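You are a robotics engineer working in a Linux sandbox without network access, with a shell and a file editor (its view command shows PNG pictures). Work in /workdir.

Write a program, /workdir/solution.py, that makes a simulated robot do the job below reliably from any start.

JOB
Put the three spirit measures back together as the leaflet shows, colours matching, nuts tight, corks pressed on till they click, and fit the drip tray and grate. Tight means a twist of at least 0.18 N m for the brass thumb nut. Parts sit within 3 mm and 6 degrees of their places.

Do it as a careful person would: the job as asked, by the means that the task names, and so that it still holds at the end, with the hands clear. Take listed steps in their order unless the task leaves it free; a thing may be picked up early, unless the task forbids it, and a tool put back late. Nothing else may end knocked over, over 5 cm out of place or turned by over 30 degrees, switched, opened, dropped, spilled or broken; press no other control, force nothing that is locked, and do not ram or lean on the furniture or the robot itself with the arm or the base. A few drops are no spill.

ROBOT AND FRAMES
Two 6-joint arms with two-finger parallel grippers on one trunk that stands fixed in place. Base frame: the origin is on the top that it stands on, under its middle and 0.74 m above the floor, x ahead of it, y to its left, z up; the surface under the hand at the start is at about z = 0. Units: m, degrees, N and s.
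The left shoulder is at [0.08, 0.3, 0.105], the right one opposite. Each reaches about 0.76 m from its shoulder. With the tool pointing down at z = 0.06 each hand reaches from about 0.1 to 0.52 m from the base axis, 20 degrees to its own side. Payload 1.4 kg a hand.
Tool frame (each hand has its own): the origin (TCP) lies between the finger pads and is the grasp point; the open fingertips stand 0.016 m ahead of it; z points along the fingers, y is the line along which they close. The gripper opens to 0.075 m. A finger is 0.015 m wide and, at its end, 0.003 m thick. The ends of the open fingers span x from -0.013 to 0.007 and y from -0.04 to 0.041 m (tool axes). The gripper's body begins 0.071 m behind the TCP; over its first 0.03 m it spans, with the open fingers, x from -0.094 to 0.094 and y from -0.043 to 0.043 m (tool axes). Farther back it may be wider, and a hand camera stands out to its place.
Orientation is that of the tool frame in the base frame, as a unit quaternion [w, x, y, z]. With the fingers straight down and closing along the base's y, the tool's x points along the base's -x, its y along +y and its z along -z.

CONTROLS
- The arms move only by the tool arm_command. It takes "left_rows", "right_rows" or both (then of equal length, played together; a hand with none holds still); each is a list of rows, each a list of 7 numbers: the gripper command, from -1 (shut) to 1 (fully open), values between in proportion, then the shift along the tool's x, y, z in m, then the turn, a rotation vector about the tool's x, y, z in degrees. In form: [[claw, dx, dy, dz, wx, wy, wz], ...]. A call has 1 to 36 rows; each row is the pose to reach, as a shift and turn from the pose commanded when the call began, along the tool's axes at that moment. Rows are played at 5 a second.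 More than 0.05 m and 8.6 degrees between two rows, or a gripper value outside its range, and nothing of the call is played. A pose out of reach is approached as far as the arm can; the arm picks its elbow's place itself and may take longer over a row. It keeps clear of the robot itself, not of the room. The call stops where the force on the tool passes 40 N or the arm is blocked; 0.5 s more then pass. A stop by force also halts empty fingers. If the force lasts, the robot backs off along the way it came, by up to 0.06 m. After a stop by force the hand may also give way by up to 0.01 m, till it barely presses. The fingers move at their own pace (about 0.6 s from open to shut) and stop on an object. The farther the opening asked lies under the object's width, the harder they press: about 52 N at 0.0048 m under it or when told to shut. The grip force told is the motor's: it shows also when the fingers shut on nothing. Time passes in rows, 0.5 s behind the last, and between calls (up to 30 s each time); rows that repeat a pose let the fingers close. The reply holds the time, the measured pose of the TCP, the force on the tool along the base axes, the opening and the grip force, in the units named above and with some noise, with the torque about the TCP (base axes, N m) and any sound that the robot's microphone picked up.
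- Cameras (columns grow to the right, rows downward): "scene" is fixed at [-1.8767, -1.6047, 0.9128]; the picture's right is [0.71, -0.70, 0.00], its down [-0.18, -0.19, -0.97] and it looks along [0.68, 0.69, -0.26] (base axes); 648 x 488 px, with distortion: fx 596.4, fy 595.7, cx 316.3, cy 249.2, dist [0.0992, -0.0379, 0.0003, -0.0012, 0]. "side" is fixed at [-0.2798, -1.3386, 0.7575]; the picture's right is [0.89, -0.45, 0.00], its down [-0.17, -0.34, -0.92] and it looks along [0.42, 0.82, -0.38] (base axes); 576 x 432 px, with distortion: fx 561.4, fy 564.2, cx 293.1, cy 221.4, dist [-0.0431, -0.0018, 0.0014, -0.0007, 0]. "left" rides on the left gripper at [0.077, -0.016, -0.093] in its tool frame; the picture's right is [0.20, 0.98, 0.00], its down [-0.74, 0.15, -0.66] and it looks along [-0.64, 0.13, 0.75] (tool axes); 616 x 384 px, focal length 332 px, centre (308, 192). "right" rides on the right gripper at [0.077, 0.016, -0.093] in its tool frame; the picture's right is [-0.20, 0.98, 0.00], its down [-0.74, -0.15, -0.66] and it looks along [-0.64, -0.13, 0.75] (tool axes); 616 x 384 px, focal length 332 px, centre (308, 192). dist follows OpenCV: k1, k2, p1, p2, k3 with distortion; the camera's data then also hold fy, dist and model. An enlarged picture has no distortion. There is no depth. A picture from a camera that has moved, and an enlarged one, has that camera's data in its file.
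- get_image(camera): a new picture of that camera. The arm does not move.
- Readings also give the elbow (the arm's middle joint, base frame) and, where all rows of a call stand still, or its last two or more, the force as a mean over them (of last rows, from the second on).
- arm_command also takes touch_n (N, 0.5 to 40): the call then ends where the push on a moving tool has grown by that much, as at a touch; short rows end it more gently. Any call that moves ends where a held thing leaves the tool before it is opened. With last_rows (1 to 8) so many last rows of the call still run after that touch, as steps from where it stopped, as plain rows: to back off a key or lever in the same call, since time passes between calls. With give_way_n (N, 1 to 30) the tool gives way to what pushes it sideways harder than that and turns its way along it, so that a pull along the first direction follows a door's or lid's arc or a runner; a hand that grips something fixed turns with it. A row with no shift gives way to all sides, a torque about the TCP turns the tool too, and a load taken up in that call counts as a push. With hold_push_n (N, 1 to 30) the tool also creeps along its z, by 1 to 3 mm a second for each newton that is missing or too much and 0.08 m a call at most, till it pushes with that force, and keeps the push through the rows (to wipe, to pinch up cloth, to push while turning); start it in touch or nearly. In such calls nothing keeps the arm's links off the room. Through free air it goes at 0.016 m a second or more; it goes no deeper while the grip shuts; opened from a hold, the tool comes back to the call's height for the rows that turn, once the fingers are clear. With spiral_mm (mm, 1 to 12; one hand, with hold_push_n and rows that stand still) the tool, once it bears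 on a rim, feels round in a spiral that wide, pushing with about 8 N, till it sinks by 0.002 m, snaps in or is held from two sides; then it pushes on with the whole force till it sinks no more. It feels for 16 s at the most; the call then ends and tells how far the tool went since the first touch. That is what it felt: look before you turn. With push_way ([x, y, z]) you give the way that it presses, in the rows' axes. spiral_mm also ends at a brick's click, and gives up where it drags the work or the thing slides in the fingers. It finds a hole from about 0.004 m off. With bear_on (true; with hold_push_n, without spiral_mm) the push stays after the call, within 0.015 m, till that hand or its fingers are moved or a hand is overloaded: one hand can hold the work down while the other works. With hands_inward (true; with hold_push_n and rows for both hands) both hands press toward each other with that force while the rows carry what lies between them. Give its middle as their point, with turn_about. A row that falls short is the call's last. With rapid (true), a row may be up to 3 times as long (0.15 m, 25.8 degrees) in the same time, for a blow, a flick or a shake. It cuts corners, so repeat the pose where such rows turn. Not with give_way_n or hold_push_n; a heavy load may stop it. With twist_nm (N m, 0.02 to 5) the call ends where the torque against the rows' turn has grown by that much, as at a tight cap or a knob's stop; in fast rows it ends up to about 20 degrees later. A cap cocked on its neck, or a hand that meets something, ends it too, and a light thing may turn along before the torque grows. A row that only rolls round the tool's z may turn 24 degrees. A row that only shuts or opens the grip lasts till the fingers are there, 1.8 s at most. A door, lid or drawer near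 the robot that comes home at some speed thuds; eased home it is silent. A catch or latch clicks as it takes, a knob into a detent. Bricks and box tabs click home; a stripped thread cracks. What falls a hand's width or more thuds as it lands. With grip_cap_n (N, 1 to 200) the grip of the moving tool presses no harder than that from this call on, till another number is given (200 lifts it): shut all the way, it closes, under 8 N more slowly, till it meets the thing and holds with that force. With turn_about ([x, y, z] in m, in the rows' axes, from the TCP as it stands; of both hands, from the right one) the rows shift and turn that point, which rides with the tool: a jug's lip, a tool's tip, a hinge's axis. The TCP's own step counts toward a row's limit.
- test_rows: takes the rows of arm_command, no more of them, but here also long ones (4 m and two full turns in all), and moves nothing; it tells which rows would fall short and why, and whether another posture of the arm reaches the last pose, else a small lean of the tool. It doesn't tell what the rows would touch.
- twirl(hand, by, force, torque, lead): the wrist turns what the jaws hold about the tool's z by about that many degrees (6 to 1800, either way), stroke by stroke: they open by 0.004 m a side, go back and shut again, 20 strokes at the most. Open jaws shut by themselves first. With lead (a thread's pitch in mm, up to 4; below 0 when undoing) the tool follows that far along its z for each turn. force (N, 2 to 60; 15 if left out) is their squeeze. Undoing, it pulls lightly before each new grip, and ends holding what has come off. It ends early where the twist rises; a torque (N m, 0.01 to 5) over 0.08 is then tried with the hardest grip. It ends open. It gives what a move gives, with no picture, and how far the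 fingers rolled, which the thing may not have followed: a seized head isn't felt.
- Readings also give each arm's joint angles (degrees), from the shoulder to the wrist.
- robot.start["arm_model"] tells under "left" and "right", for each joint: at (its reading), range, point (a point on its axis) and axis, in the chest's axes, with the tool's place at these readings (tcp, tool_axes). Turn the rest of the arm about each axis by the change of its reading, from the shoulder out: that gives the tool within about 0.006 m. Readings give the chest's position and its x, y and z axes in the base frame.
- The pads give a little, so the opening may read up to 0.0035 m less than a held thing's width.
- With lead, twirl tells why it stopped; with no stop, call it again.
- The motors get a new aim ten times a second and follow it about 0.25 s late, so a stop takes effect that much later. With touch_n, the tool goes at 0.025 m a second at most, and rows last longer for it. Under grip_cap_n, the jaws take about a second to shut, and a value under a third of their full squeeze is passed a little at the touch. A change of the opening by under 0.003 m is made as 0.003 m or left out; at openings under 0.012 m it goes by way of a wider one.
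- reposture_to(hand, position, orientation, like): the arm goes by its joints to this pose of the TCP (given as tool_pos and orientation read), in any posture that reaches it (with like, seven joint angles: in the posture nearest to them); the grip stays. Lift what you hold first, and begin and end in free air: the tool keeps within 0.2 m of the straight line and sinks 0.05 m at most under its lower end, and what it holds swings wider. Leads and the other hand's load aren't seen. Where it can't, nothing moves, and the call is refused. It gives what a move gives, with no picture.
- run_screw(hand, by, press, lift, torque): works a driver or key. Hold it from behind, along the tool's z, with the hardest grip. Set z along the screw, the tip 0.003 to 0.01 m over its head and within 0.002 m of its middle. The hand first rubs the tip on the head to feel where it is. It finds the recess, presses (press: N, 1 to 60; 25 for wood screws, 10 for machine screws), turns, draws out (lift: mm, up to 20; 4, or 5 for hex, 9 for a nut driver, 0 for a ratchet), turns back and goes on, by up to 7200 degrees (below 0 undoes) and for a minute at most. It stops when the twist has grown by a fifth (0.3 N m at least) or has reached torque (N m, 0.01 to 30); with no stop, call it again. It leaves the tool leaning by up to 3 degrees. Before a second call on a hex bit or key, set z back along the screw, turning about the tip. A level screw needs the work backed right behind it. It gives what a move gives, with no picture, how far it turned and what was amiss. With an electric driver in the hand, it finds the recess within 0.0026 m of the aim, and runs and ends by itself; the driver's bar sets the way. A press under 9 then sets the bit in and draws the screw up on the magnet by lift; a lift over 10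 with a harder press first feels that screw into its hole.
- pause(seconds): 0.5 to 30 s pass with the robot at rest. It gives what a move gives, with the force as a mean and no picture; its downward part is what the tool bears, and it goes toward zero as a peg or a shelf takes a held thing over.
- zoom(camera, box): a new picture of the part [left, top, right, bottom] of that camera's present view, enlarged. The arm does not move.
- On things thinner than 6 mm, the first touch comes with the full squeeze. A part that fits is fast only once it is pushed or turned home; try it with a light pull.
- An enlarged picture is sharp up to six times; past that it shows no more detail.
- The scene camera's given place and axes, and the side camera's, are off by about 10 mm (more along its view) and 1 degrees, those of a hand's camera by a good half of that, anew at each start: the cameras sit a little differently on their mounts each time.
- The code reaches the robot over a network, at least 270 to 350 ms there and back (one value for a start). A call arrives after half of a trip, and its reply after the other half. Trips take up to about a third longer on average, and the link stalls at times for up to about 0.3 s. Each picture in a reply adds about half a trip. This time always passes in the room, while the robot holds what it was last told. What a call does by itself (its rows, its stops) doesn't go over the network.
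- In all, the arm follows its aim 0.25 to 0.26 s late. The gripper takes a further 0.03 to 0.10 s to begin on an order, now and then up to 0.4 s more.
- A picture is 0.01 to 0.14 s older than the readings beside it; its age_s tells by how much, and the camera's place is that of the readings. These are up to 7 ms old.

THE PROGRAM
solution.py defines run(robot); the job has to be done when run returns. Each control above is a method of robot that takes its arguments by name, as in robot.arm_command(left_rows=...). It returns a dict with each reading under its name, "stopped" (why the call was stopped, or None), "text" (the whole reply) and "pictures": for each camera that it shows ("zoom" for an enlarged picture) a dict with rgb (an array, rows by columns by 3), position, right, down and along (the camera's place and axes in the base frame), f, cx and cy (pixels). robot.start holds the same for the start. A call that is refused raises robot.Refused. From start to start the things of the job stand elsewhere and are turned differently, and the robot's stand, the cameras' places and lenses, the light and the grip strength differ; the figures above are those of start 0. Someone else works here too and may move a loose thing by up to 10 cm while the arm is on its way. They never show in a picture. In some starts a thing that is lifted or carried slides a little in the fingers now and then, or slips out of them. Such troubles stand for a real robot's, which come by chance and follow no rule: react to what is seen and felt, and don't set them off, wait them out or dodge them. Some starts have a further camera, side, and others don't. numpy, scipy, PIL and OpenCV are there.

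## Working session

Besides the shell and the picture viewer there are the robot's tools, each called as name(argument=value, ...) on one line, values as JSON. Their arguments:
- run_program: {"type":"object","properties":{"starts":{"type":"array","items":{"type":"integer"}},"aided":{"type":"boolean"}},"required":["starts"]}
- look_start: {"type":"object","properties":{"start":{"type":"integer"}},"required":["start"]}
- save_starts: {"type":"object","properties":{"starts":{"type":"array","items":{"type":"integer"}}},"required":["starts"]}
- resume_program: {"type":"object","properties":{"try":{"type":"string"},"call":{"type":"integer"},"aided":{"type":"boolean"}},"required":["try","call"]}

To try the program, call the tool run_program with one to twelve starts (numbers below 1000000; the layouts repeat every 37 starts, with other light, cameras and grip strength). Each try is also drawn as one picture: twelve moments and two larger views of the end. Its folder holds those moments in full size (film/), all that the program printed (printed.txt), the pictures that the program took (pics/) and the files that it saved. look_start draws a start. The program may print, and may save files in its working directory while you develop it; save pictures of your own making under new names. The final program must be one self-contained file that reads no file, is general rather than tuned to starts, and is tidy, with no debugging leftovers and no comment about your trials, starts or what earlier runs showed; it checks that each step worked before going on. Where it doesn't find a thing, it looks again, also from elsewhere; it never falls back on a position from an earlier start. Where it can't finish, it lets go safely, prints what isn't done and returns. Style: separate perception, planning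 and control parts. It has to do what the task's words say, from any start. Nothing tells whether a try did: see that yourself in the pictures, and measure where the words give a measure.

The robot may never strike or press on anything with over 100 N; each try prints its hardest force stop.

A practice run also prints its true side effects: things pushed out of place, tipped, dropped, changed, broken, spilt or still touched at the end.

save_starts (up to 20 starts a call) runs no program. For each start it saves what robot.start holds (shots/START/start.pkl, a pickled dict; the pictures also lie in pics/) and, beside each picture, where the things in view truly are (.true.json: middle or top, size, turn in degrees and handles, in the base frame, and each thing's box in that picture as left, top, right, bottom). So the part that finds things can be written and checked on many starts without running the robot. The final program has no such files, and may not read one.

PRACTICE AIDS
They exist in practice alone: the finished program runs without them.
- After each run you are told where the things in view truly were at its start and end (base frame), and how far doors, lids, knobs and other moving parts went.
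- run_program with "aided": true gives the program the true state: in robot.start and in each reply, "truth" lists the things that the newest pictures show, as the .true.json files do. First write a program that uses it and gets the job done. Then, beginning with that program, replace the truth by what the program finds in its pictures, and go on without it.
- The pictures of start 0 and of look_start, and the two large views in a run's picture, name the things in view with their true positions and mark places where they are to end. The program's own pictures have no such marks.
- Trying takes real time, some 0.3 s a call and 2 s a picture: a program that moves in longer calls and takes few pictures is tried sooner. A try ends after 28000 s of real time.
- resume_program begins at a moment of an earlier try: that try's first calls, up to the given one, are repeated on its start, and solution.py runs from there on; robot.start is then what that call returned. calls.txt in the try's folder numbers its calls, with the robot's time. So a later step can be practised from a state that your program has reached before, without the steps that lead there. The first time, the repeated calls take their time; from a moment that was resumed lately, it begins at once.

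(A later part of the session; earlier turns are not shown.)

```bash
cd /workdir; cat src/look.py; cat src/scene.py
```

```text
# ---------------------------------------------------------------- control: moving and looking

SURVEY = [(yaw, -25, -3, 84, 40, 105) for yaw in (-20, 10, 40, 80, -55, -95, -135)]
REAR_SURVEY = [(yaw, -25, -3, 84, -40, -105) for yaw in (-100, -142)] + [(115, -32, 0, 84, 40, 105), (125, -40, 12, 84, -20, -80)]
HELD = np.array([0.003, 0.0007, 0.003, 0.015, 0.08, 0.03])      # how far a part may sit from where it was (tool axes)
SEATED = np.array([0.002, 0.002, 0.01, 0.04, 0.04, 0.05])      # and from the place where it was left


def span_for(kind):
    """How much an enlarged picture of such a part shows."""
    return 1.3 * max(kind.height, 2 * kind.half_size[0]) + 0.02 if kind.round else 0.5


class Scout:
    """Moves and looks with one arm at a time, while the other waits out of the way or watches."""

    def __init__(self, robot):
        self.scene = Scene()
        self.arms = {hand: Arm(robot, hand, self.scene.calibration) for hand in HANDS}
        self.arm = self.arms['left']

    @property
    def other(self):
        return self.arms[other_than(self.arm.hand)]

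    def obstacles(self, arm=None, **exceptions):
        hand = (arm or self.arm).hand
        return obstacles_in(self.scene, hand, beside=self.arms[other_than(hand)], **exceptions)

    def park(self, arm):
        if not arm.parked:
            arm.go(mirrored(arm.hand, PARKED), self.obstacles(arm))

    def use(self, hand):
        """Puts that arm to work, with the other out of the way."""
        self.park(self.arms[other_than(hand)])
        self.arm = self.arms[hand]
        return self.arm

    def retreat(self, distance=0.045, **exceptions):
        arm = self.arm
        tool = plan_retreat(arm.hand, arm.pose, self.obstacles(**exceptions), arm.balls, distance)
        if tool is not None:
            arm.slide(tool, 0.1)

    @staticmethod
    def rise(arm):
        """From the start, straight up and back, before anything is known about the table."""
        x, y, z = arm.commanded.p
        arm.play([Pose((x - 0.0008 * lean, y, max(z, 0.13 + 0.0046 * lean)), tool_axes(0, np.radians(lean)))
                  for lean in (1, 6, 11, 16, 22, 28, 34, 40)])
        arm.fix_command()
        arm.follow([mirrored(arm.hand, PARKED)])

    def find_mount(self):
        arm = self.arm
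        for posture in SURVEY[:3]:
            arm.follow([mirrored(arm.hand, posture)])
            picture = arm.picture(arm.pose @ (0, 0, 0.005), 0.065)
            picture.camera, picture.blocked[:] = nominal_mount(arm.hand), 0
            mount = fit_mount(arm.hand, [picture])
            if mount is not None:
                self.scene.calibration.mounts[arm.hand] = mount
                return
        raise Trouble(f'the {arm.hand} camera does not make out its fingers')

    def sweep(self, postures):
        """Wide pictures from those of the postures that can be reached."""
        arm, pictures = self.arm, []
        for posture in postures:
            obstacles, posture = self.obstacles(), mirrored(arm.hand, posture)
            if obstacles.clearance(arm.hand, posture, hand_balls(arm.hand, 0))[0] > 0.02:
                arm.go(posture, obstacles, 0)
                pictures.append(arm.picture())
        return pictures

    def survey(self):
        """Finds the station, where the hands truly are, the loose parts and the room."""
        scene, views = self.scene, {}
        for arm in self.arms.values():
            self.rise(arm)
        for hand in HANDS:
            self.use(hand)
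            self.find_mount()
            views[hand] = self.sweep(SURVEY)
        found = {hand: find_station(views[hand]) for hand in HANDS}
        nearer, farther = sorted(HANDS, key=lambda hand: -found[hand][0])
        if found[nearer][0] < 0.45:
            raise Trouble('the station is nowhere to be seen')
        scene.calibration.place_station(found[nearer][1])
        for hand in (nearer, farther):
            for view in clearest(views[hand], scene.station @ corners_of(BEAM_LOW, BEAM_HIGH), 2):
                scene.calibration.moved(hand, 0.1)
                scene.correct([view])
                scene.locate_station([view])
        views = views[nearer] + views[farther]
        scene.correct(views)
        scene.take_in(views)
        scene.room = Room(scene.station)
        scene.room.take_in(views, scene.loose)
        for hand in HANDS[::-1]:
            self.use(hand)
            self.calibrate()

    def view_from(self, point, distance, elevation, turn, length=np.zeros(3)):
        """Brings the camera to see a point from that far and high, if it can.

        It looks from the arm's side, or from the station's front for a thing of some length, turned by so much."""
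        arm, obstacles = self.arm, self.obstacles()
        side = -self.scene.station.R[:, 0] if length.any() else ARM_BASE[arm.hand] - point
        posture, cost = view_posture(arm.hand, point, arm.posture, obstacles, distance, elevation, heading_of(side) + turn, length=length)
        note('view', arm.hand, turn, round(cost, 1))
        if posture is not None:
            arm.go(posture, obstacles, FULL_OPENING)
        return posture is not None

    def watch(self, point, elevation):
        """Brings the other hand's camera to see a point across the working hand's line of sight, if it can."""
        watcher, obstacles = self.other, self.obstacles(self.other)
        if watcher.parked:
            posture, cost = view_posture(watcher.hand, point, watcher.posture, obstacles, 0.28, elevation, across=unit(self.arm.eye - point))
            note('watch', round(cost, 1))
            if posture is not None:
                watcher.go(posture, obstacles, FULL_OPENING)
                self.scene.locate_station([self.side_picture(point)], point)

    def side_picture(self, point, span=None):
        """The watching hand's picture, with the working arm marked where it hides the point or what is before it."""
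        arm, picture = self.arm, self.other.picture(span and point, span)
        centres, radii = arm_balls(arm.hand, arm.posture[None], hand_balls(arm.hand, arm.gap))
        picture.block_balls(centres[0], radii, np.linalg.norm(point - picture.camera.p) + (span / 4 if span else np.inf))
        return picture

    def calibrate(self):
        """Looks at the station from several sides, to learn how this arm strays from its readings."""
        for turn, elevation in ((0.7, 45), (-0.6, 45), (0, 32)):
            if self.view_from(self.scene.station @ (0, 0, 0.1), 0.3, elevation, turn):
                self.scene.locate_station([self.arm.picture()])

    def look_at(self, point, seed=0, length=np.zeros(3)):
        """Brings a camera over the point and updates the parts there. Tells whether one could get there."""
        options = [(*view_posture(hand, point, arm.posture, obstacles_in(self.scene, hand), length=length, seed=seed), hand)
                   for hand, arm in self.arms.items()]
        posture, _, hand = min(options, key=lambda option: option[1] + 4 * np.linalg.norm(point - ARM_BASE[option[2]]))
        if posture is not None:
            self.use(hand).go(posture, self.obstacles(), FULL_OPENING)
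            self.scene.take_in([self.arm.picture()])
        return posture is not None

    def inspect(self, part, seed):
        """A close look at a spotted part. Returns what is there, or None."""
        scene, part.sure = self.scene, False
        reached = self.look_at(part.middle, seed, part.length)
        there = [other for other in scene.loose if overlap(part, other) and other.kind in relatives(part.kind) and not other.sure]
        scene.loose = [other for other in scene.loose if other not in there]
        kinds = scene.missing(relatives(part.kind)) or [part.kind]
        if reached and there:
            span = span_for(part.kind) + 0.01 if part.kind in OPAQUE else 0.16 if part.kind.round else 0.2
            seen = identify(scene.without_plate(scene.without_station(self.arm.picture(there[0].middle, span))), there[0], kinds)
            note('inspect', part.kind.name, '->', seen.kind.name, seen.middle, seen.pose.R[:, 2], round(seen.trust, 2))
            if seen.trust > (0.42 if seen.kind in TUBES.values() else 0.5):
                scene.confirm(seen)
                return seen
        note('not there', part.kind.name, part.middle, reached, len(there))
        scene.dismissed += there
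        return None

    def search(self):
        """Looks farther and farther afield, yielding after each look."""
        scene = self.scene
        for part in scene.dismissed[-2:]:
            scene.dismissed = []
            yield self.look_at(part.middle, seed=99)
        for y in (0.06, -0.06):
            scene.dismissed = []
            yield self.look_at(scene.station @ (0.085, y, 0))
        for postures, hand in itertools.product((REAR_SURVEY, SURVEY), HANDS):
            self.use(hand)
            views, scene.dismissed = self.sweep(postures), []
            scene.take_in(views)
            scene.room.take_in(views, scene.loose)
            yield True

    def find(self, kind, but=()):
        """A loose part of this kind, freshly seen from near, but none of those given."""
        search = self.search()
        for look in range(40):
            spotted = [part for part in self.scene.candidates(kind) if part not in but]
            if spotted:
                part = self.inspect(spotted[0], look)
                if part and part.kind is kind:
                    return part
            elif next(search, None) is None:
                break
        raise NotFound(f'no {kind.name} is to be found')

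    def see_held(self, picture=None):
        """Measures how the part sits in the fingers; if it has slid, it is sought farther off."""
        arm = self.arm
        kind, tool, guess = arm.held.kind, arm.pose, arm.carried.pose
        picture = picture or arm.picture(guess @ kind.middle, span_for(kind))
        axes, pads = np.kron(np.eye(2), tool.R), tool @ PADS
        anchor = guess if kind.round else tool @ arm.taken.pose
        fit = fit_shape([picture], kind.shape, anchor, axes @ np.diag(HELD ** 2) @ axes.T, pads, 0.006, [guess])
        if likeness(picture, kind, fit) < 0.62:
            starts = [guess.nudged(np.r_[0, 0, 0, tool.R[:, 1] * turn], pads) for turn in np.radians(np.arange(-45, 46, 5))]
            other = fit_shape([picture], kind.shape, anchor, axes @ np.diag((3 * HELD) ** 2) @ axes.T, pads, 0.014, starts)
            fit = other if likeness(picture, kind, other) > likeness(picture, kind, fit) + 0.04 else fit
        x = (tool.inv() @ fit.pose).offset_from((arm.held if kind.round else arm.taken).pose, PADS); note('  held', kind.name, x[:3] * 1000, np.degrees(x[3:]), round(likeness(picture, kind, fit), 2), fit.count, 'gap', arm.gap)
        if likeness(picture, kind, fit) < 0.35:
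            raise Trouble(f'the {kind.name} does not show in the fingers')
        arm.held = Part(kind, tool.inv() @ fit.pose)

    def sight(self, place, height):
        """Measures the held part, and the station where the part's foot will be at that height over its place."""
        arm, kind = self.arm, self.arm.held.kind
        point = self.scene.goal(kind, place).raised(height).p
        close = arm.picture((point + arm.carried.middle) / 2, span_for(kind) + 0.02)
        self.see_held(close)
        pictures = [close] if close.f < 1.3 * arm.lens['f'] else [arm.picture(), close]
        self.scene.locate_station([picture.without(arm.carried.pose @ kind.hull, grow=0.0005) for picture in pictures], point)
        if not self.other.parked:
            self.see_from_aside(close, point)

    def see_from_aside(self, close, point):
        """Measures the held part with both cameras: the watching one tells how far it is from the other."""
        arm, part = self.arm, self.arm.carried
        side = self.side_picture(part.middle, span_for(part.kind) + 0.04)
        located = self.scene.locate_station([side.without(part.pose @ part.kind.hull, grow=0.002)], point)
        self.scene.correct([side, close])
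        part, sight, spread = arm.carried, unit(part.middle - arm.eye), np.diag([0.0015] * 3 + [0.03] * 3) ** 2
        spread[:3, :3] += 0.006 ** 2 * np.outer(sight, sight)
        seen = fit_part(side, part.kind, part.pose, 0.012, spread, (0,) if part.kind.round else (0, -1.5, 1.5), [close])
        x = seen.pose.offset_from(part.pose, part.middle); note('  aside', x[:3] * 1000, np.degrees(x[3:]), round(seen.trust, 2), located)
        if located and seen.trust > 0.4:
            arm.held = Part(part.kind, arm.pose.inv() @ seen.pose)

    def picture_of_place(self, kind, place, height=0.0, span=None, aside=False):
        """A close picture of a part's place. Its camera is corrected by what shows of the station round the part."""
        scene, goal = self.scene, self.scene.goal(kind, place)
        picture = (self.side_picture if aside else self.arm.picture)(goal.raised(height) @ kind.middle, span or span_for(kind) + 0.04)
        scene.locate_station([picture.without(np.vstack([goal @ kind.hull, goal.raised(height) @ kind.hull]), grow=0.002)], goal.p)
        scene.correct([picture])
        return picture

    def looks_at_round(self, kind, place):
        """Yields the part that was left at its place, as it shows from where the hands are and then from elsewhere."""
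        scene, height, highest = self.scene, NUT_REST * (kind is NUT), rims_of(kind, place)[0][0] + 0.012
        pictures = [self.picture_of_place(kind, place, height, aside=aside) for aside in (True, False)[int(self.other.parked):]]
        yield fit_part(pictures[0], kind, scene.goal(kind, place).raised(height), 0.012, SEATED, others=pictures[1:])
        for hand, turn in itertools.product((self.arm.hand, self.other.hand), (0.6, -0.6)):
            self.use(hand)
            if self.view_from(scene.goal(kind, place).raised(highest / 2) @ kind.middle, 0.2, 35, turn):
                picture = self.picture_of_place(kind, place, highest / 2, span_for(kind) + 0.04 + highest)
                yield seek_over(picture, kind, scene.goal(kind, place), highest)

    def looks_at_long(self, kind, place):
        """Yields the long part that was left at its place, each time from two views of all of it and of its ends."""
        scene, earlier = self.scene, []
        for hand, (turn, elevation) in itertools.product((self.arm.hand, self.other.hand), ((0.6, 42), (-0.4, 72))):
            arm, goal = self.use(hand), scene.goal(kind, place)
            if self.view_from(goal @ kind.middle, 0.22, elevation, turn, goal.R[:, 1]):
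                pictures = [arm.picture()] + [arm.picture(goal @ (0, y, 0.01), 0.1) for y in (0.08, -0.08)]
                scene.locate_station([picture.without(goal @ TRAY.hull, grow=0.001) for picture in pictures], goal.p)
                scene.correct(pictures)
                if earlier:
                    yield seek_long(pictures + earlier, kind, scene.goal(kind, place), LONG_LEFT, 0.03)
                earlier = pictures

    def examine(self, kind, place):
        """The part that was left at its place, as it sits there, or None. It takes two clear looks to find fault."""
        scene, seen = self.scene, []
        for look, part in enumerate((self.looks_at_round if kind.round else self.looks_at_long)(kind, place)):
            note('check', kind.name, place, np.array(scene.misfit(part, place)) * (1000, 1000, 57.3), scene.offset(part, place).p * 1000, round(part.trust, 2))
            if part.trust > 0.5 and scene.sits_right(part, place):
                return part
            seen.append(part)
            if look > 0 and sum(part.trust > 0.55 for part in seen) > 1:
                break
        return max((part for part in seen if part.trust > 0.4), key=lambda part: part.trust, default=None)

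    def nut_gap(self, place, guess):
        """How far the nut is over its head."""
        picture, spread = self.picture_of_place(NUT, place, guess, 0.06), [0.002, 0.002, 0.004, 0.02, 0.02, 0.02]
        goals = [self.scene.goal(kind, place) for kind in (NUT, HEADS[place])]
        nut = fit_part(picture, NUT, goals[0].raised(guess), 0.007, spread)
        head = fit_part(picture.without(nut.pose @ NUT.hull), HEADS[place], goals[1], 0.006, spread)
        note('  gap', np.array([(nut.pose.p - goals[0].p)[2], (head.pose.p - goals[1].p)[2]]) * 1000, round(nut.trust, 2), round(head.trust, 2))
        if nut.trust < 0.35:
            raise Trouble(f'the nut does not show on the {place} rod')
        return (nut.pose.p - goals[0].p)[2] - (head.pose.p - goals[1].p)[2] * (head.trust > 0.35)


# ---------------------------------------------------------------- perception: what is where

KIT_RADIUS = 0.64           # farther from the station, things belong to other jobs


def overlap(one, other):
    """Whether two sightings claim the same place."""
    if one.kind.round and other.kind.round:
        return np.linalg.norm((one.middle - other.middle)[:2]) < 0.03
    a, b = ((part.pose @ part.kind.cells)[:, :2] for part in (one, other))
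    return np.linalg.norm(a[:, None] - b, axis=2).min() < 0.008


def is_gone(picture, part):
    """Whether the picture shows bare table where an opaque part was."""
    shown = picture.shows(picture.project(part.pose @ part.kind.hull)).mean()
    if part.kind in TUBES.values() or shown < (1 if part.kind.round else 0.5):
        return False
    return bare_mask(picture)[outline_mask(picture, part.kind, part.pose, 0.004)].mean() > 0.95


class Scene:
    """The station with what is fitted to it, the loose parts and the room."""

    def __init__(self):
        self.calibration = Calibration()
        self.fitted = []                # kind, place
        self.loose = []
        self.dismissed = []             # sightings that a close look did not bear out
        self.fallen = set()             # kinds that may lie toppled
        self.room = None

    @property
    def station(self):
        return self.calibration.station

    def goal(self, kind, place):
        return self.station @ goal_of(kind, place)

    def station_shape(self):
        shape = base_shape()
        for kind, place in self.fitted:
            shape.include(kind.shape, goal_of(kind, place).p, weight=0.35 * kind.round)
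        return shape

    def locate_station(self, pictures, pivot=None):
        """Fits the station to pictures from one posture, learns from that and corrects their cameras."""
        calibration, hand, reading = self.calibration, pictures[0].hand, pictures[0].reading
        pivot = self.station @ (0, 0, 0.1) if pivot is None else pivot
        spread, shape = calibration.spread(hand, reading, pivot), self.station_shape()
        doubt = np.sqrt(np.diag(spread))
        turns = (0, -3, 3, -6, 6) if doubt[5] > 0.025 else (0,)
        fit = fit_shape(pictures, shape, self.station, spread, pivot, min(0.08, 3 * doubt[:3].max() + 0.002),
                        turned_about(self.station, pivot, turns), np.clip(doubt[:3].max(), 0.0015, 0.006))
        found = fit.support > (0.5 if doubt[:3].max() > 0.005 else 0.45) and fit.count > 40
        note('  station', hand, 'doubt', doubt[:3] * 1000, 'shift', fit.pose.offset_from(self.station, pivot) * np.repeat((1000, 57.3), 3), round(fit.support, 2), fit.count)
        if found:
            calibration.learn(hand, reading, fit)
            self.correct(pictures)
        return found

    def correct(self, pictures):
        for picture in pictures:
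            picture.camera = self.calibration.camera(picture.hand, picture.reading)

    def on_station(self, point):
        local = (self.station.inv() @ point)[:2]
        return (local > PLATE_LOW[:2]).all() and (local < PLATE_HIGH[:2]).all()

    def without_station(self, picture):
        """A copy of the picture in which the station and the trunk count as hidden, and the station's plate as table."""
        rods = [corners_of((-0.005, y - 0.005, 0.07), (0.005, y + 0.005, ROD_TOP[colour])) for colour, y in ROD_Y.items()]
        bodies = [corners_of(BEAM_LOW, BEAM_HIGH), *rods] + [goal_of(kind, place) @ kind.hull for kind, place in self.fitted]
        picture = picture.without(corners_of((-0.035, -0.035, 0), (0.035, 0.035, 0.1)), *(self.station @ body for body in bodies))
        covered = picture.without(self.station @ corners_of(PLATE_LOW, PLATE_HIGH))
        plate = (covered.blocked > picture.blocked) & (np.linalg.norm(picture.tint - GREY, axis=2) < 0.2)
        picture.tint = picture.tint * ~plate[..., None]
        return picture

    def without_plate(self, picture):
        """Hides the plate as well, whose edges may pass for a part's, unless a part may have fallen on it."""
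        if any(kind.round for kind in self.fallen):
            return picture
        return picture.without(self.station @ corners_of(PLATE_LOW, PLATE_HIGH))

    def missing(self, kinds):
        """Those of the kinds of which not all parts are fitted or have been seen from near."""
        known = [kind for kind, _ in self.fitted] + [part.kind for part in self.loose if part.sure]
        return [kind for kind in kinds if known.count(kind) < NEEDED[kind]]

    def sightings_in(self, pictures):
        tubes, found = self.missing(TUBES.values()), []
        for picture in pictures:
            clear = tube_parts(self.without_plate(picture), tubes, self.fallen & set(tubes)) if tubes else []
            for part in opaque_parts(picture) + clear:
                part.trust *= min(1.0, 0.4 / np.linalg.norm(part.middle - picture.camera.p))
                found.append(part)
        for hand in {picture.hand for picture in pictures if self.missing((TRAY, GRATE))}:
            own = [self.without_plate(picture) for picture in pictures if picture.hand == hand]
            found += long_parts(own, self.fallen & {TRAY, GRATE})
        return [part.at_rest() for part in found
                if (part.kind in self.fallen or not self.on_station(part.middle))
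                and np.linalg.norm(part.middle - self.station.p) < KIT_RADIUS
                and not any(overlap(part, other) and other.kind in relatives(part.kind) for other in self.dismissed)]

    def take_in(self, pictures):
        """Brings the list of loose parts up to date with wide pictures."""
        pictures = [self.without_station(picture) for picture in pictures]
        self.loose = [part for part in self.loose if not any(is_gone(picture, part) for picture in pictures)]
        fresh = []
        for part in sorted(self.sightings_in(pictures), key=lambda part: -part.trust):
            same = [other for other in self.loose if other.sure and overlap(part, other)]
            if not same and not any(overlap(part, other) for other in fresh):
                fresh.append(part)
        self.loose = fresh + [part for part in self.loose if not any(overlap(part, other) for other in fresh)]

    def confirm(self, part):
        """Takes in a part that was seen from near. Once all of a sort are known, other sightings of it were false."""
        part.sure = True
        self.loose = [other for other in self.loose if not overlap(part, other)] + [part]
        self.loose = [other for other in self.loose if other.sure or self.missing(relatives(other.kind))]

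    def candidates(self, kind):
        """The loose parts that are or may be of this kind, the likeliest first."""
        parts = [part for part in self.loose if part.kind is kind or part.kind in relatives(kind) and not part.sure]
        return sorted(parts, key=lambda part: (part.kind is not kind, 0.5 * np.linalg.norm(part.middle - self.station.p) - part.trust))

    def offset(self, part, place):
        """A part's pose in the frame of its place; of its symmetries, the least turned."""
        poses = self.goal(part.kind, place).inv() @ part.pose @ part.kind.symmetries
        return poses[np.trace(poses.R, axis1=1, axis2=2).argmax()]

    def misfit(self, part, place):
        """How far a part is from its place: sideways and, at its highest, in height (m); and its tilt (radians)."""
        offset, middle = self.offset(part, place), part.kind.middle
        points = middle[None] if part.kind.round else part.kind.hull[::2]
        return (np.linalg.norm((offset @ middle - middle)[:2]), (offset @ points - points)[:, 2].max(),
                np.arccos(offset.R[2, 2].clip(-1, 1)))

    def sits_right(self, part, place):
        """Whether a part is in its place; a nut or a cork may still have to be driven home."""
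        aside, over, tilt = self.misfit(part, place)
        spare = 0.009 if part.kind in (NUT, CORK) else 0.0
        most_aside, most_over = {TRAY: (0.004, 0.0024), GRATE: (0.0028, 0.0022)}.get(part.kind, (0.0032, 0.003 + spare))
        return aside < most_aside and -0.004 < over < most_over and tilt < np.radians(9 if spare else 6)
```

```bash
cd /workdir; sed -n 1,260p src/work.py
```

```text
# ---------------------------------------------------------------- control: the job

ATTEMPTS = 16
NUT_SQUEEZE, TWIST_STOP, TIGHT = 50, 0.25, 0.32         # N, N m, N m
CAUGHT = 0.0035         # a part that stays this far above where it is lowered to has met something
RUBBING = ((0.005, 0), (0.006, 0.005), (0.006, -0.005), (0.008, 0))     # to and fro, and aside (m)
CORK_FORCES, CLICKS = np.arange(4, 33, 2), ('snap', 'click')


class Fitter(Scout):
    """Fits the parts in the leaflet's order."""

    def __init__(self, robot):
        super().__init__(robot)
        self.done, self.troubled, self.origins = [], False, []      # origins: where the held part lay before
        self.tried = {hand: [] for hand in HANDS}       # the grips of the present step

    # -- picking up and laying down

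    def grip(self, part, move):
        """Goes to the part, looks at it once more and closes the fingers on it."""
        scene, arm, kind = self.scene, self.use(move.hand), part.kind
        width = float(kind.width_in(move.grasp))
        self.tried[arm.hand].append(part.pose @ move.grasp)
        arm.go(arm.posture_for(backed(part.pose @ move.grasp, STAND_OFF)), self.obstacles(), width + FINGER_ROOM)
        picture, loose = arm.picture(part.middle, span_for(kind) + 0.025), part in scene.loose
        if kind.round:
            seen = seek_round(picture, kind, part.pose) if loose else fit_part(picture, kind, part.pose, 0.018)
        else:
            seen = seek_long([picture], kind, part.pose, LONG_RESTING if loose else LONG_LEFT / 2, 0.018)
        note('take', kind.name, arm.hand, (seen.middle - part.middle) * 1000, round(seen.trust, 2))
        if seen.trust > 0.45:
            part.pose = seen.at_rest().pose
        elif loose and self.obstacles(without=part).in_view(part.middle, arm.eye[None], 0.03)[0] > 0.003:
            raise Trouble(f'the {kind.name} is no longer there')
        tool = part.pose @ move.grasp
        arm.slide(backed(tool, 0.03))
        arm.settle(backed(tool, 0.03), 0.002)
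        arm.slide(tool.raised(0.004))
        arm.settle(tool.raised(0.004), 0.001, 3)
        arm.slide(tool, 0.02)
        if arm.pose.p[2] > tool.p[2] + 0.009:
            raise Trouble(f'the fingers do not get down round the {kind.name}')
        arm.relax()
        arm.set_opening(0, grip_cap_n=kind.squeeze)
        note('gripped', arm.gap, arm.reply[arm.hand + '_grip_force'], arm.pose.offset_from(tool, tool.p)[:3] * 1000)
        if not max(0.0008, width - 0.006) < arm.gap < width + 0.004:
            raise Missed(f'the fingers did not close on the {kind.name}')
        off_middle = (arm.pose.inv() @ tool.p)[1]
        arm.held = arm.taken = Part(kind, Pose((0, -off_middle, 0)) @ arm.pose.inv() @ part.pose)

    def let_go(self, **exceptions):
        arm = self.arm
        arm.relax()
        arm.set_opening(max(arm.gap, arm.held.kind.width_in(arm.held.pose.inv())) + RELEASE_ROOM, grip_cap_n=200)
        arm.held = None
        self.retreat(**exceptions)

    def lay_down(self, poses):
        """Lays the held part on the table in one of the poses."""
        arm = self.use(self.arm.hand)
        obstacles = self.obstacles()
        tool = plan_laying(arm.hand, arm.held, poses, obstacles)
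        if tool is None:
            tool = plan_laying(arm.hand, arm.taken, self.origins + poses, obstacles)
        if tool is None:
            raise Trouble(f'there is no place to lay the {arm.held.kind.name}')
        arm.go(arm.posture_for(tool.raised(LIFT)), obstacles)
        arm.slide(tool.raised(0.012))
        arm.slide(tool.raised(-0.008), 0.02, touch_n=6)
        part = arm.carried.at_rest()
        note('laid', (arm.pose.p - tool.p) * 1000)
        self.scene.loose.append(part)
        self.let_go(without=part)

    def tip_over(self, part):
        """Pushes a long part that stands on its edge back onto its foot."""
        hand, tools = plan_tipping(self.scene, part)
        if hand is None:
            raise Trouble(f'neither hand can tip the {part.kind.name} back')
        arm = self.use(hand)
        arm.go(arm.posture_for(tools[0]), self.obstacles(), FULL_OPENING)
        planned = part.pose.raised(part.kind.half_size[0] - part.middle[2])
        seen = seek_long([arm.picture()], part.kind, planned, LONG_RESTING)
        shift = (seen.middle - planned @ part.kind.middle) * (seen.trust > 0.3)
        note('tip', shift * 1000, round(seen.trust, 2))
        arm.set_opening(0)
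        for tool in tools[1:]:
            arm.slide(tool.shifted(shift), 0.04)
        self.scene.loose.remove(part)
        self.look_for_fallen(part)

    def fetch(self, kind, place):
        """Takes such a part from the table in a way that lets it be fitted, if need be by laying it down between."""
        scene, awkward = self.scene, []
        for _ in range(6):
            part = self.find(kind, awkward)
            if not kind.round and not part.upright:
                self.tip_over(part)
                continue
            move = plan_move(scene, part, place, self.tried)
            if move is None:
                awkward.append(part)
                if not scene.missing([kind]) and len(awkward) == len(scene.candidates(kind)):
                    break
                continue
            note('move', kind.name, move.hand, 'cost', round(move.cost, 2), 'lean', np.degrees(lean_of(move.grasp)).round(), move.relay and move.relay.p)
            self.grip(part, move)
            scene.loose.remove(part)
            self.origins = [part.pose.raised(-(part.pose @ kind.hull)[:, 2].min())] * (not scene.on_station(part.middle))
            self.arm.slide(self.arm.pose.raised(LIFT), 0.1)
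            self.see_held()
            if move.relay is None:
                return
            self.lay_down([move.relay])
        raise Trouble(f'neither hand can get a useful grip on the {kind.name}')

    def retake(self, part, place):
        """Takes hold of a part that has not gone down into its place."""
        level = Part(part.kind, Pose(R=turn_between(part.pose.R[:, 2], UP) @ part.pose.R))
        level.pose = level.pose.shifted(part.middle - level.middle)
        move = plan_move(self.scene, level, place, self.tried)
        if move is None:
            raise Trouble(f'neither hand can get at the {part.kind.name}')
        note('retake', part.kind.name, move.hand, round(move.cost, 2), np.degrees(lean_of(move.grasp)).round())
        try:
            self.grip(level, move)
        except Missed:
            if part.trust < 0.55:
                self.scene.fitted.remove((part.kind, place))
            raise
        self.scene.fitted.remove((part.kind, place))
        self.arm.slide(self.arm.pose.raised(0.01))
        self.see_held()

    # -- putting a held part in its place

    def bring(self, place):
        """Carries the held part to where its way in begins, and measures it against the station."""
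        arm, kind, station = self.arm, self.arm.held.kind, self.scene.station
        grasp, start = Pose.stack([arm.held.pose.inv()]), way_in(arm.hand, kind, place, station)[0]
        cost = fitting_strain(arm.hand, kind, place, grasp, station, self.obstacles(bare=place))[:, 0]
        note('bring', round(cost.min(), 1))
        if not np.isfinite(cost.min()):
            raise Trouble(f'the {kind.name} sits too badly in the fingers')
        arm.go(arm.posture_for(tools_for(kind, start, grasp)[cost.argmin(), 0]), self.obstacles())
        if kind in TUBES.values():
            self.see_held()
        else:
            self.sight(place, (ROD_TOP[place] - goal_of(kind, place).p[2]) if kind.round else 0)
        if kind is RING or not kind.round:
            self.reach(self.tool_for(way_in(arm.hand, kind, place, self.scene.station)[1]), place)
        if not kind.round:
            self.sight(place, 0)
            before, under = (self.tool_for(pose) for pose in way_in(arm.hand, kind, place, self.scene.station)[1:3])
            arm.settle(before, 0.0015)
            self.reach(under, place)
            note('under', arm.pose.offset_from(under, under.p)[:3] * 1000)

    def reach(self, tool, place):
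        """Slides the held part on at its place, unless it sits so askew that the arm would strike something."""
        arm = self.arm
        if self.obstacles(bare=place).clearance(arm.hand, arm.posture_for(tool), hand_balls(arm.hand, arm.gap))[0] < -0.004:
            raise Trouble(f'the {arm.held.kind.name} sits too badly in the fingers')
        arm.slide(tool)

    def tool_for(self, goal):
        """The tool's pose that brings the held part to the goal, with the least turn its symmetries allow."""
        now, held = self.arm.carried.pose, self.arm.held
        if held.kind.round:
            R = turn_between(now.R[:, 2], goal.R[:, 2]) @ now.R
        else:
            R = max((goal @ held.kind.symmetries).R, key=lambda R: np.trace(R.T @ now.R))
        return Pose(goal.p, R) @ held.pose.inv()

    def aim(self, place, height):
        """The tool's pose with the held part that high over its place."""
        return self.tool_for(self.scene.goal(self.arm.held.kind, place).raised(height))

    def height(self, place):
        return self.arm.carried.pose.p[2] - goal_of(self.arm.held.kind, place).p[2]

    def lowest_hold(self, place):
        """How far over its place the held part is when the hand can follow it no farther down the rod."""
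        arm, kind = self.arm, self.arm.held.kind
        heights = np.arange(0, ROD_TOP[place] - goal_of(kind, place).p[2], 0.002)
        tools = Pose.stack([self.aim(place, height) for height in heights])
        gaps = self.obstacles(bare=place).clearance(arm.hand, inverse(arm.hand, tools.p, tools.R),
                                                    hand_balls(arm.hand, kind.width + RELEASE_ROOM))
        return heights[np.flatnonzero(np.r_[True, gaps[:-5] < 0.008])[-1]]

    def rub(self, place, stroke, aside):
        """Rubs the held part lightly to and fro on the rim that it has met, while it drifts aside and back."""
        arm, tool, steps = self.arm, self.aim(place, self.height(place)), np.arange(1, 19)[:, None]
        across = unit(tool.R[:, 1] * (1, 1, 0))
        shifts = stroke * np.sin(steps * np.pi / 3) * np.cross(across, UP) + aside * np.sin(steps * np.pi / 18) * across
        arm.trace([tool.shifted(shift) for shift in shifts], [(-1.5 * UP, arm.held.pose.p)] * len(steps))

    def nestle(self, place, rim, end):
        """Works a long part down between its guides, from that height over its place to 'end'.

        One corner goes down first and is pushed against the guide at that end; then the front edge goes down and
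        is pushed against the guides in front; then the back edge goes down. The grate's legs need the front only."""
        arm, kind = self.arm, self.arm.held.kind
        stages, spare = (NESTLING[4:], 0.008) if end > 0 else (NESTLING, 0.006 if kind is TRAY else 0.0045)
        stage = plan_nestling(self.scene, kind, place, self.aim(place, 0), spare)
        over, under = (stage(stages[0], height)[0] for height in (rim + 0.003, end - 0.005 * (end == 0)))
        self.reach(over, place)
        arm.settle(over, 0.0015, 3)
        arm.slide(under, 0.02)
        landed = arm.pose.p[2] - stage(stages[0], 0)[0].p[2]
        rows = [stage(values, landed - 0.0015) for before, after in zip(stages, stages[1:]) for values in np.linspace(before, after, 5)[1:]]
        note('  landed', round(landed * 1000, 1), truth_of(arm))
        arm.trace([row[0] for row in rows], [row[1:] for row in rows])
        note('  nestled', round(self.height(place) * 1000, 1), truth_of(arm))
        if kind is GRATE and end == 0:
            self.sight(place, 0)
            note('  seated', self.scene.offset(arm.carried, place).p * 1000, np.array(self.scene.misfit(arm.carried, place)) * (1000, 1000, 57.3))
            arm.settle(self.aim(place, self.height(place)), 0.001, 2)

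    def descend(self, place, end):
        """Lowers the held part to that height over its place, rubbing it free where it catches. Tells whether it got there."""
        while True:
            height = max(end, self.height(place) - 0.015)
            tool = self.aim(place, height - 0.003)
            self.arm.slide(tool, 0.025)
            note('  down', round(height * 1000, 1), 'at', round(self.height(place) * 1000, 1), self.arm.pose.offset_from(tool, tool.p)[:2] * 1000, self.arm.force)
            for stroke, aside in RUBBING:
                if self.height(place) > height + CAUGHT:
                    self.rub(place, stroke, aside)
                    self.arm.slide(tool, 0.025)
                    note('  stirred', round(self.height(place) * 1000, 1), self.arm.pose.offset_from(tool, tool.p)[:2] * 1000, self.arm.force)
            if self.height(place) > height + CAUGHT + 0.001:
                return False
            if height == end:
                return True

    def enter(self, place, rim, end):
        """Takes the held part past the rim that it meets at that height over its place, and on down to 'end'.

        If it keeps catching, the other hand watches."""
        arm, kind = self.arm, self.arm.held.kind
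        for attempt in range(4):
            arm.slide(self.aim(place, rim + 0.006))
            if attempt > 1:
                self.watch(arm.carried.middle, 35)
            self.sight(place, rim)
            if not kind.round:
                return self.nestle(place, rim, end)
            tool = self.aim(place, rim + 0.003)
            self.reach(tool, place)
            arm.settle(tool)
            note('enter', round(rim * 1000, 1), arm.pose.offset_from(tool, tool.p)[:3] * 1000, np.degrees(arm.pose.offset_from(tool, tool.p)[3:]))
            if self.descend(place, max(end, self.lowest_hold(place)) if kind is FLOAT else end):
                if end > 0.002 or kind is CORK:
                    return
                self.sight(place, 0)
                note('seated', np.array(self.scene.misfit(arm.carried, place)) * (1000, 1000, 57.3), self.scene.offset(arm.carried, place).p * 1000)
```

```bash
cd /workdir; sed -n 261,500p src/work.py; cat src/log.py; cat src/e9.py
```

```text
                if self.scene.misfit(arm.carried, place)[1] < end + 0.003:
                    return
        if self.height(place) > rim - 0.006:
            arm.slide(self.aim(place, rim + 0.006))
        raise Trouble(f'the {kind.name} does not go down into its place')

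    def put_on(self, place):
        """Lowers the held part into its place, past those rims that still lie below it."""
        rims = rims_of(self.arm.held.kind, place)
        for arm in self.arms.values():
            arm.heard = ''
        if self.height(place) > rims[0][0] + 0.07 and not self.descend(place, rims[0][0] + 0.06):
            raise Trouble(f'the {self.arm.held.kind.name} does not go over the rod')
        for rim, end in rims:
            if self.height(place) > rim - 0.005 or rim == rims[-1][0]:
                self.enter(place, rim, end)

    def fit(self, kind, place):
        """One go at fitting a part, or at checking one that has been left at its place. Tells whether it sits right."""
        scene = self.scene
        if (kind, place) not in scene.fitted:
            try:
                self.fetch(kind, place)
            except NotFound:
                scene.fitted.append((kind, place))      # it may have fallen into its place
                raise
            self.bring(place)
        else:
            part = self.examine(kind, place)
            if part is None:
                scene.fitted.remove((kind, place))
                self.look_for_fallen(Part(kind, scene.goal(kind, place)))
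                return False
            if scene.sits_right(part, place):
                return True
            self.retake(part, place)
        self.put_on(place)
        scene.fitted.append((kind, place))
        self.let_go(bare=place)
        return False

    # -- nuts and corks

    def turn_nut(self, tools, stride):
        """One stroke with the nut in the fingers. Tells whether the twist rose to what counts as tight."""
        arm, at = self.arm, 0
        while at < len(tools) - 1:
            if not arm.trace(tools[at + stride::stride] + tools[-1:], twist_nm=TWIST_STOP):
                break
            at = max(at, int(np.argmax([np.trace(tool.R.T @ arm.pose.R) for tool in tools])))
            for at in range(at + 1, min(at + 7, len(tools))):
                arm.trace([tools[at]])
                note('  twist', at, arm.twist, arm.gap)
                if arm.twist > TIGHT:
                    return True
        return arm.twist > TIGHT

    def tighten(self, place):
        """Screws the nut down stroke by stroke, slowly toward the end, and lets go once it is tight."""
        hand, stroke = plan_stroke(self.scene, place)
        if len(stroke) < 8:
            raise Trouble(f'neither hand can turn the nut on the {place} rod')
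        arm, gap, middle, opening = self.use(hand), NUT_REST / 2, len(stroke) // 2, NUT.width + RELEASE_ROOM
        view = clear_view_in(self.scene, place, hand, stroke)
        note('strokes', hand, len(stroke) * 2.5, np.degrees(lean_of(stroke[0])).round(), view, middle)

        def tools(spare=0.0):
            return list((self.scene.goal(NUT, place) @ stroke).raised(max(gap - 0.001, 0.004) + spare))

        def swing(start, end):
            if start != end:
                arm.trace([tools(0.0015)[i] for i in (*range(start, end, 3 if end > start else -3), end, end)])
            return end

        arm.go(arm.posture_for(backed(tools(0.003)[view], 0.04)), self.obstacles(), opening)
        gap, at = self.nut_gap(place, gap), view
        arm.slide(tools(0.0015)[view])
        for count in range(int(3 * 2 * np.pi * NUT_REST / PITCH / STROKE_STEP / len(stroke))):
            if count % 4 == 1 or gap < 0.002:
                at = swing(at, view)
                gap = self.nut_gap(place, gap)
            slow = gap < 0.0012
            first, last = (max(0, middle - 17), min(len(stroke) - 1, middle + 17)) if slow else (0, len(stroke) - 1)
            swing(at, first)
            arm.settle(tools()[first], 0.002, 2)
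            arm.set_opening(0, grip_cap_n=NUT_SQUEEZE)
            tight = self.turn_nut(tools()[first:last + 1], 1 if slow else 3)
            note('turned', count, 'gap', round(gap * 1000, 1), 'twist', arm.twist, arm.gap, arm.force)
            arm.set_opening(opening)
            at = int(np.argmax([np.trace(tool.R.T @ arm.pose.R) for tool in tools()]))
            gap = max(0.0, gap - (at - first) * STROKE_STEP / (2 * np.pi) * PITCH)
            if tight:
                at = swing(at, view)
                gap = self.nut_gap(place, gap)
                if gap < 0.001:
                    self.retreat(bare=place)
                    return
        raise Trouble(f'the nut on the {place} rod does not come tight')

    def press(self, place):
        """Presses the cork down with the shut fingertips, harder and harder, until it has clicked."""
        scene = self.scene
        hand, tool = plan_press(scene, place)
        if hand is None:
            raise Trouble(f'neither hand can press the cork on the {place} rod')
        arm = self.use(hand)

        def over(height):
            return (scene.goal(CORK, place) @ tool).raised(CORK.height + height)

        arm.go(arm.posture_for(over(0.025)), self.obstacles(), 0.004)
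        scene.locate_station([arm.picture()], scene.goal(CORK, place).p)
        arm.slide(over(0.008))
        arm.settle(over(0.008))
        arm.slide(over(-0.002), 0.02)
        for force in CORK_FORCES:
            clicked = any(sound in arm.heard for sound in CLICKS)
            posture = arm.posture_for(over(max(arm.pose.p[2] - over(0).p[2], -0.006) - 0.001))
            arm.follow([posture + yielding(hand, posture, -force * UP)], 0.5)
            note('  push', force, round((arm.pose.p[2] - over(0).p[2]) * 1000, 1), arm.pose.offset_from(over(0), over(0).p)[:2] * 1000, arm.force, arm.heard)
            if clicked and force >= 16 or arm.pose.p[2] < over(-0.014).p[2]:
                break
        arm.follow([posture], 0.5)
        arm.slide(over(0.025))

    # -- when things go wrong

    def look_for_fallen(self, part):
        self.scene.fallen.add(part.kind)
        self.scene.dismissed = []
        self.look_at(part.middle * (1, 1, 0))

    def is_at(self, part, place):
        """Whether a part is round its rod, or over the plate and under the spouts."""
        aside, over, _ = self.scene.misfit(part, place)
        if part.kind.round:
            return aside < 0.016 and part.pose.p[2] < ROD_TOP[place] + 0.002
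        return aside < 0.03 and over < 0.03

    def recover(self, place):
        """Makes the hand that was at work empty and free again."""
        scene, arm = self.scene, self.arm
        if arm.cornered:
            arm.back_out()
        if arm.held is None:
            if arm.opening == 0:
                arm.set_opening(arm.gap + RELEASE_ROOM, grip_cap_n=200)
            self.retreat()
            return
        part, kind = arm.carried, arm.held.kind
        lost = arm.gap < max(0.0008, kind.width_in(arm.held.pose.inv()) - 0.007) or 'left the tool' in arm.reply['text']
        if self.is_at(part, place) or lost and scene.misfit(part, place)[0] < 0.07:
            if (kind, place) not in scene.fitted:
                scene.fitted.append((kind, place))
            self.let_go(bare=place)
        elif lost:
            arm.held = None
            self.look_for_fallen(part)
        else:
            self.lay_down(free_poses(scene, kind, self.obstacles(), kind.rests if kind is CORK else kind.rests[:1]))

    def persist(self, attempt, place):
        """Repeats an attempt until it tells of success."""
        reason = 'it did not succeed'
        for _ in range(ATTEMPTS):
            try:
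                if self.troubled:
                    self.recover(place)
                    self.troubled = False
                if attempt():
                    return
            except Trouble as trouble:
                note('TROUBLE', trouble)
                reason, self.troubled = trouble, True
        raise Trouble(reason)

    # -- the whole job

    def advance(self, kind, place):
        """Does what comes next for a part, and tells whether it is finished."""
        if not self.fit(kind, place):
            return False
        if kind is NUT:
            self.tighten(place)
        if kind is CORK and not any(sound in arm.heard for arm in self.arms.values() for sound in CLICKS):
            self.press(place)
            return False
        return True

    def work(self):
        if self.scene.room is None:
            self.survey()
            for kind in TUBES.values():
                if self.scene.missing([kind]):
                    self.persist(lambda: self.find(kind), kind.colour)
            keep(self, 'survey')
        for kind, place in STEPS[len(self.done):]:
            self.persist(lambda: self.advance(kind, place), place)
            self.done.append((kind, place))
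            self.tried = {hand: [] for hand in HANDS}
            keep(self, f'{kind.name} {place}')

    def set_down(self):
        """Lowers the held part until it meets something, and lets go of it there."""
        arm = self.arm
        for _ in range(8):
            if arm.slide(arm.pose.raised(-0.04), 0.025, touch_n=6):
                break
        self.let_go()

    def finish(self):
        """Leaves the hands empty and clear of the work, as far as that can be done."""
        place = STEPS[min(len(self.done), len(STEPS) - 1)][1]
        for action in (lambda: (self.arm.held or self.troubled) and self.recover(place), lambda: self.arm.held and self.set_down(),
                       lambda: self.park(self.other), lambda: self.park(self.arm)):
            try:
                action()
            except Trouble as trouble:
                print(f'While clearing the hands: {trouble}.')


def run(robot):
    fitter = Fitter(robot)
    try:
        fitter.work()
    except Trouble as trouble:
        left = ', '.join(f'{kind.name} ({place})' for kind, place in STEPS[len(fitter.done):])
        print(f'Stopped, because {trouble}. Not done: {left}.')
    fitter.finish()


# ---- development only
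import pickle, time, traceback
np.set_printoptions(precision=4,suppress=True,linewidth=170)
class Logged:
    def __init__(s,r): s.r=r; s.start=r.start; s.Refused=r.Refused; s.log=[]; s.tag=None; s.truth=r.start.get('truth'); s.base=0; s.room=0; s.t=0; s.f=open('notes.txt','w',buffering=1); s.brief=[]
    def save(s): pickle.dump(dict(start={k:v for k,v in s.start.items() if k!='pictures'},log=s.log,base=s.base),open('log.pkl','wb'))
    def __getattr__(s,name):
        def call(**k):
            try: o=getattr(s.r,name)(**k)
            except s.Refused as e:
                note('REFUSED',name,e); s.log.append(dict(name=name,args=k,tag=s.tag,refused=str(e))); s.save(); raise
            s.log.append(dict(name=name,args=k,tag=s.tag,out={a:b for a,b in o.items() if a!='pictures'},pics={a:{c:d for c,d in b.items() if c!='rgb'} for a,b in o.get('pictures',{}).items()}))
            s.t=o.get('time_s',s.t)
            if o.get('pictures'): s.truth=o.get('truth')
            ex=[l for l in o['text'].split('\n') if not l.startswith(('left_','right_','chest','time','taken','stops so far')) and 'allow a turn' not in l and l.strip()]
            if ex and not o.get('pictures'): note('  #',' | '.join(ex)[:200])
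            if len(s.log)%100==0: s.save()
            return o
        return call
ROBOT=[None]
def note(*a):
    r=ROBOT[0]
    print('%4d'%(len(r.log)+r.base),*[np.round(x,1 if np.abs(x).max()>1.01 else 3) if isinstance(x,np.ndarray) else x for x in a],file=r.f)
    if a[0]=='TROUBLE': r.brief.append('%d %s'%(len(r.log)+r.base,str(a[1])[:70]))
def truth_of(arm):
    t=[t for t in arm.reply.get('truth',[]) if arm.held.kind.name in t['name']]
    return t and '%s y%.0f t%d %s'%(t[0]['centre'],t[0]['yaw'],t[0]['tilt'],t[0]['foot_top_z'])
class _P(pickle.Pickler):
    def persistent_id(s,o):
        if isinstance(o,Kind): return ('kind',o.name)
        if isinstance(o,Logged): return ('robot',0)
        if o is _Fitter: return ('class','_Fitter')
        if isinstance(o,type) and globals().get(o.__name__) is o and o.__name__!='Rotation': return ('class',o.__name__)
        if isinstance(o,Picture): return ('pic',0)
        if isinstance(o,Room): return ('room',0) if s.skip else None
class _U(pickle.Unpickler):
    def persistent_load(s,k):
        if k[0]=='kind': return [x for x in NEEDED if x.name==k[1]][0]
        if k[0]=='room': return _U(open(s.folder+'/room.pkl','rb')).load()
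        return ROBOT[0] if k[0]=='robot' else globals()[k[1]] if k[0]=='class' else None
def keep(worker,name):
    r=ROBOT[0];n=len(r.log)+r.base;note('== state',name,'t=%d'%r.t,'cpu=%d'%time.process_time())
    if name=='survey': note('   loose',*['%s%s%.2f'%(p.kind.name,p.middle[:2].round(2),p.trust) for p in worker.scene.loose])
    if r.room is not worker.scene.room.field:
        r.room=worker.scene.room.field;p=_P(open('room.pkl','wb'));p.skip=False;p.dump(worker.scene.room)
    p=_P(open(f'state_{n}.pkl','wb'));p.skip=True;p.dump(worker)
    if STOP_AFTER and name==STOP_AFTER: raise Trouble('asked to stop')
def restore(folder,n):
    u=_U(open(f'/workdir/runs/{folder}/state_{n}.pkl','rb'));u.folder='/workdir/runs/'+folder;w=u.load();ROBOT[0].base=n
    if type(w) is not _Fitter: w.__class__=_Fitter
    return w
_framed=Arm.framed
def _f(a,data):
    p=_framed(a,data);r=ROBOT[0];c=a.calibration
    r.log[-1]['view']=dict(hand=a.hand,cam=(p.camera.p,p.camera.R),mount=(c.mounts[a.hand].p,c.mounts[a.hand].R),state=c.state.copy(),cov=c.covariance.astype('f4'),tint=a.table_tint,held=a.held and (a.held.kind.name,a.held.pose.p,a.held.pose.R),blocked=cv2.imencode('.png',p.blocked)[1],reading=a.reading,gap=a.gap)
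    return p
Arm.framed=_f
_run,_Fitter=run,Fitter
def run(robot):
    global Fitter
    r=ROBOT[0]=Logged(robot)
    if RESUME: w=restore(*RESUME);Fitter=lambda robot:w
    try: _run(r)
    except Exception: traceback.print_exc(file=r.f);print(traceback.format_exc()[-500:])
    finally: r.save();print('t=%d calls=%d'%(r.t,len(r.log)),'; '.join(r.brief)[-600:])

import pickle
def note(*a): pass
def run(robot):
    cal=Calibration();arm=Arm(robot,'right',cal);Scout.rise(arm)
    rng=np.random.default_rng(1);out=[]
    for base in ((-40,-45,40,60,0,0),(-40,-40,25,75,0,0)):
        q0=np.radians(base);arm.follow([q0]);arm.fix_command();q0=inverse('right',arm.commanded.p,arm.commanded.R)
        for i in range(170):
            q1=np.radians([-40,rng.uniform(-45,30),rng.uniform(55,79),rng.uniform(55,87),rng.uniform(-60,60),rng.uniform(-115,115)])
            qs=np.linspace(q0,q1,37)[1:];P=[arm.commanded.inv()@forward('right',q) for q in qs]
            try: t=robot.test_rows(right_rows=[[.6,*map(float,p.p),*map(float,np.degrees(turn_of(p.R)))] for p in P])
            except robot.Refused as e: t={'text':'REFUSED '+str(e)}
            out.append((qs,t['text']))
    pickle.dump(out,open('out.pkl','wb'));print(out[0][1][:400],out[1][1][:400])
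```

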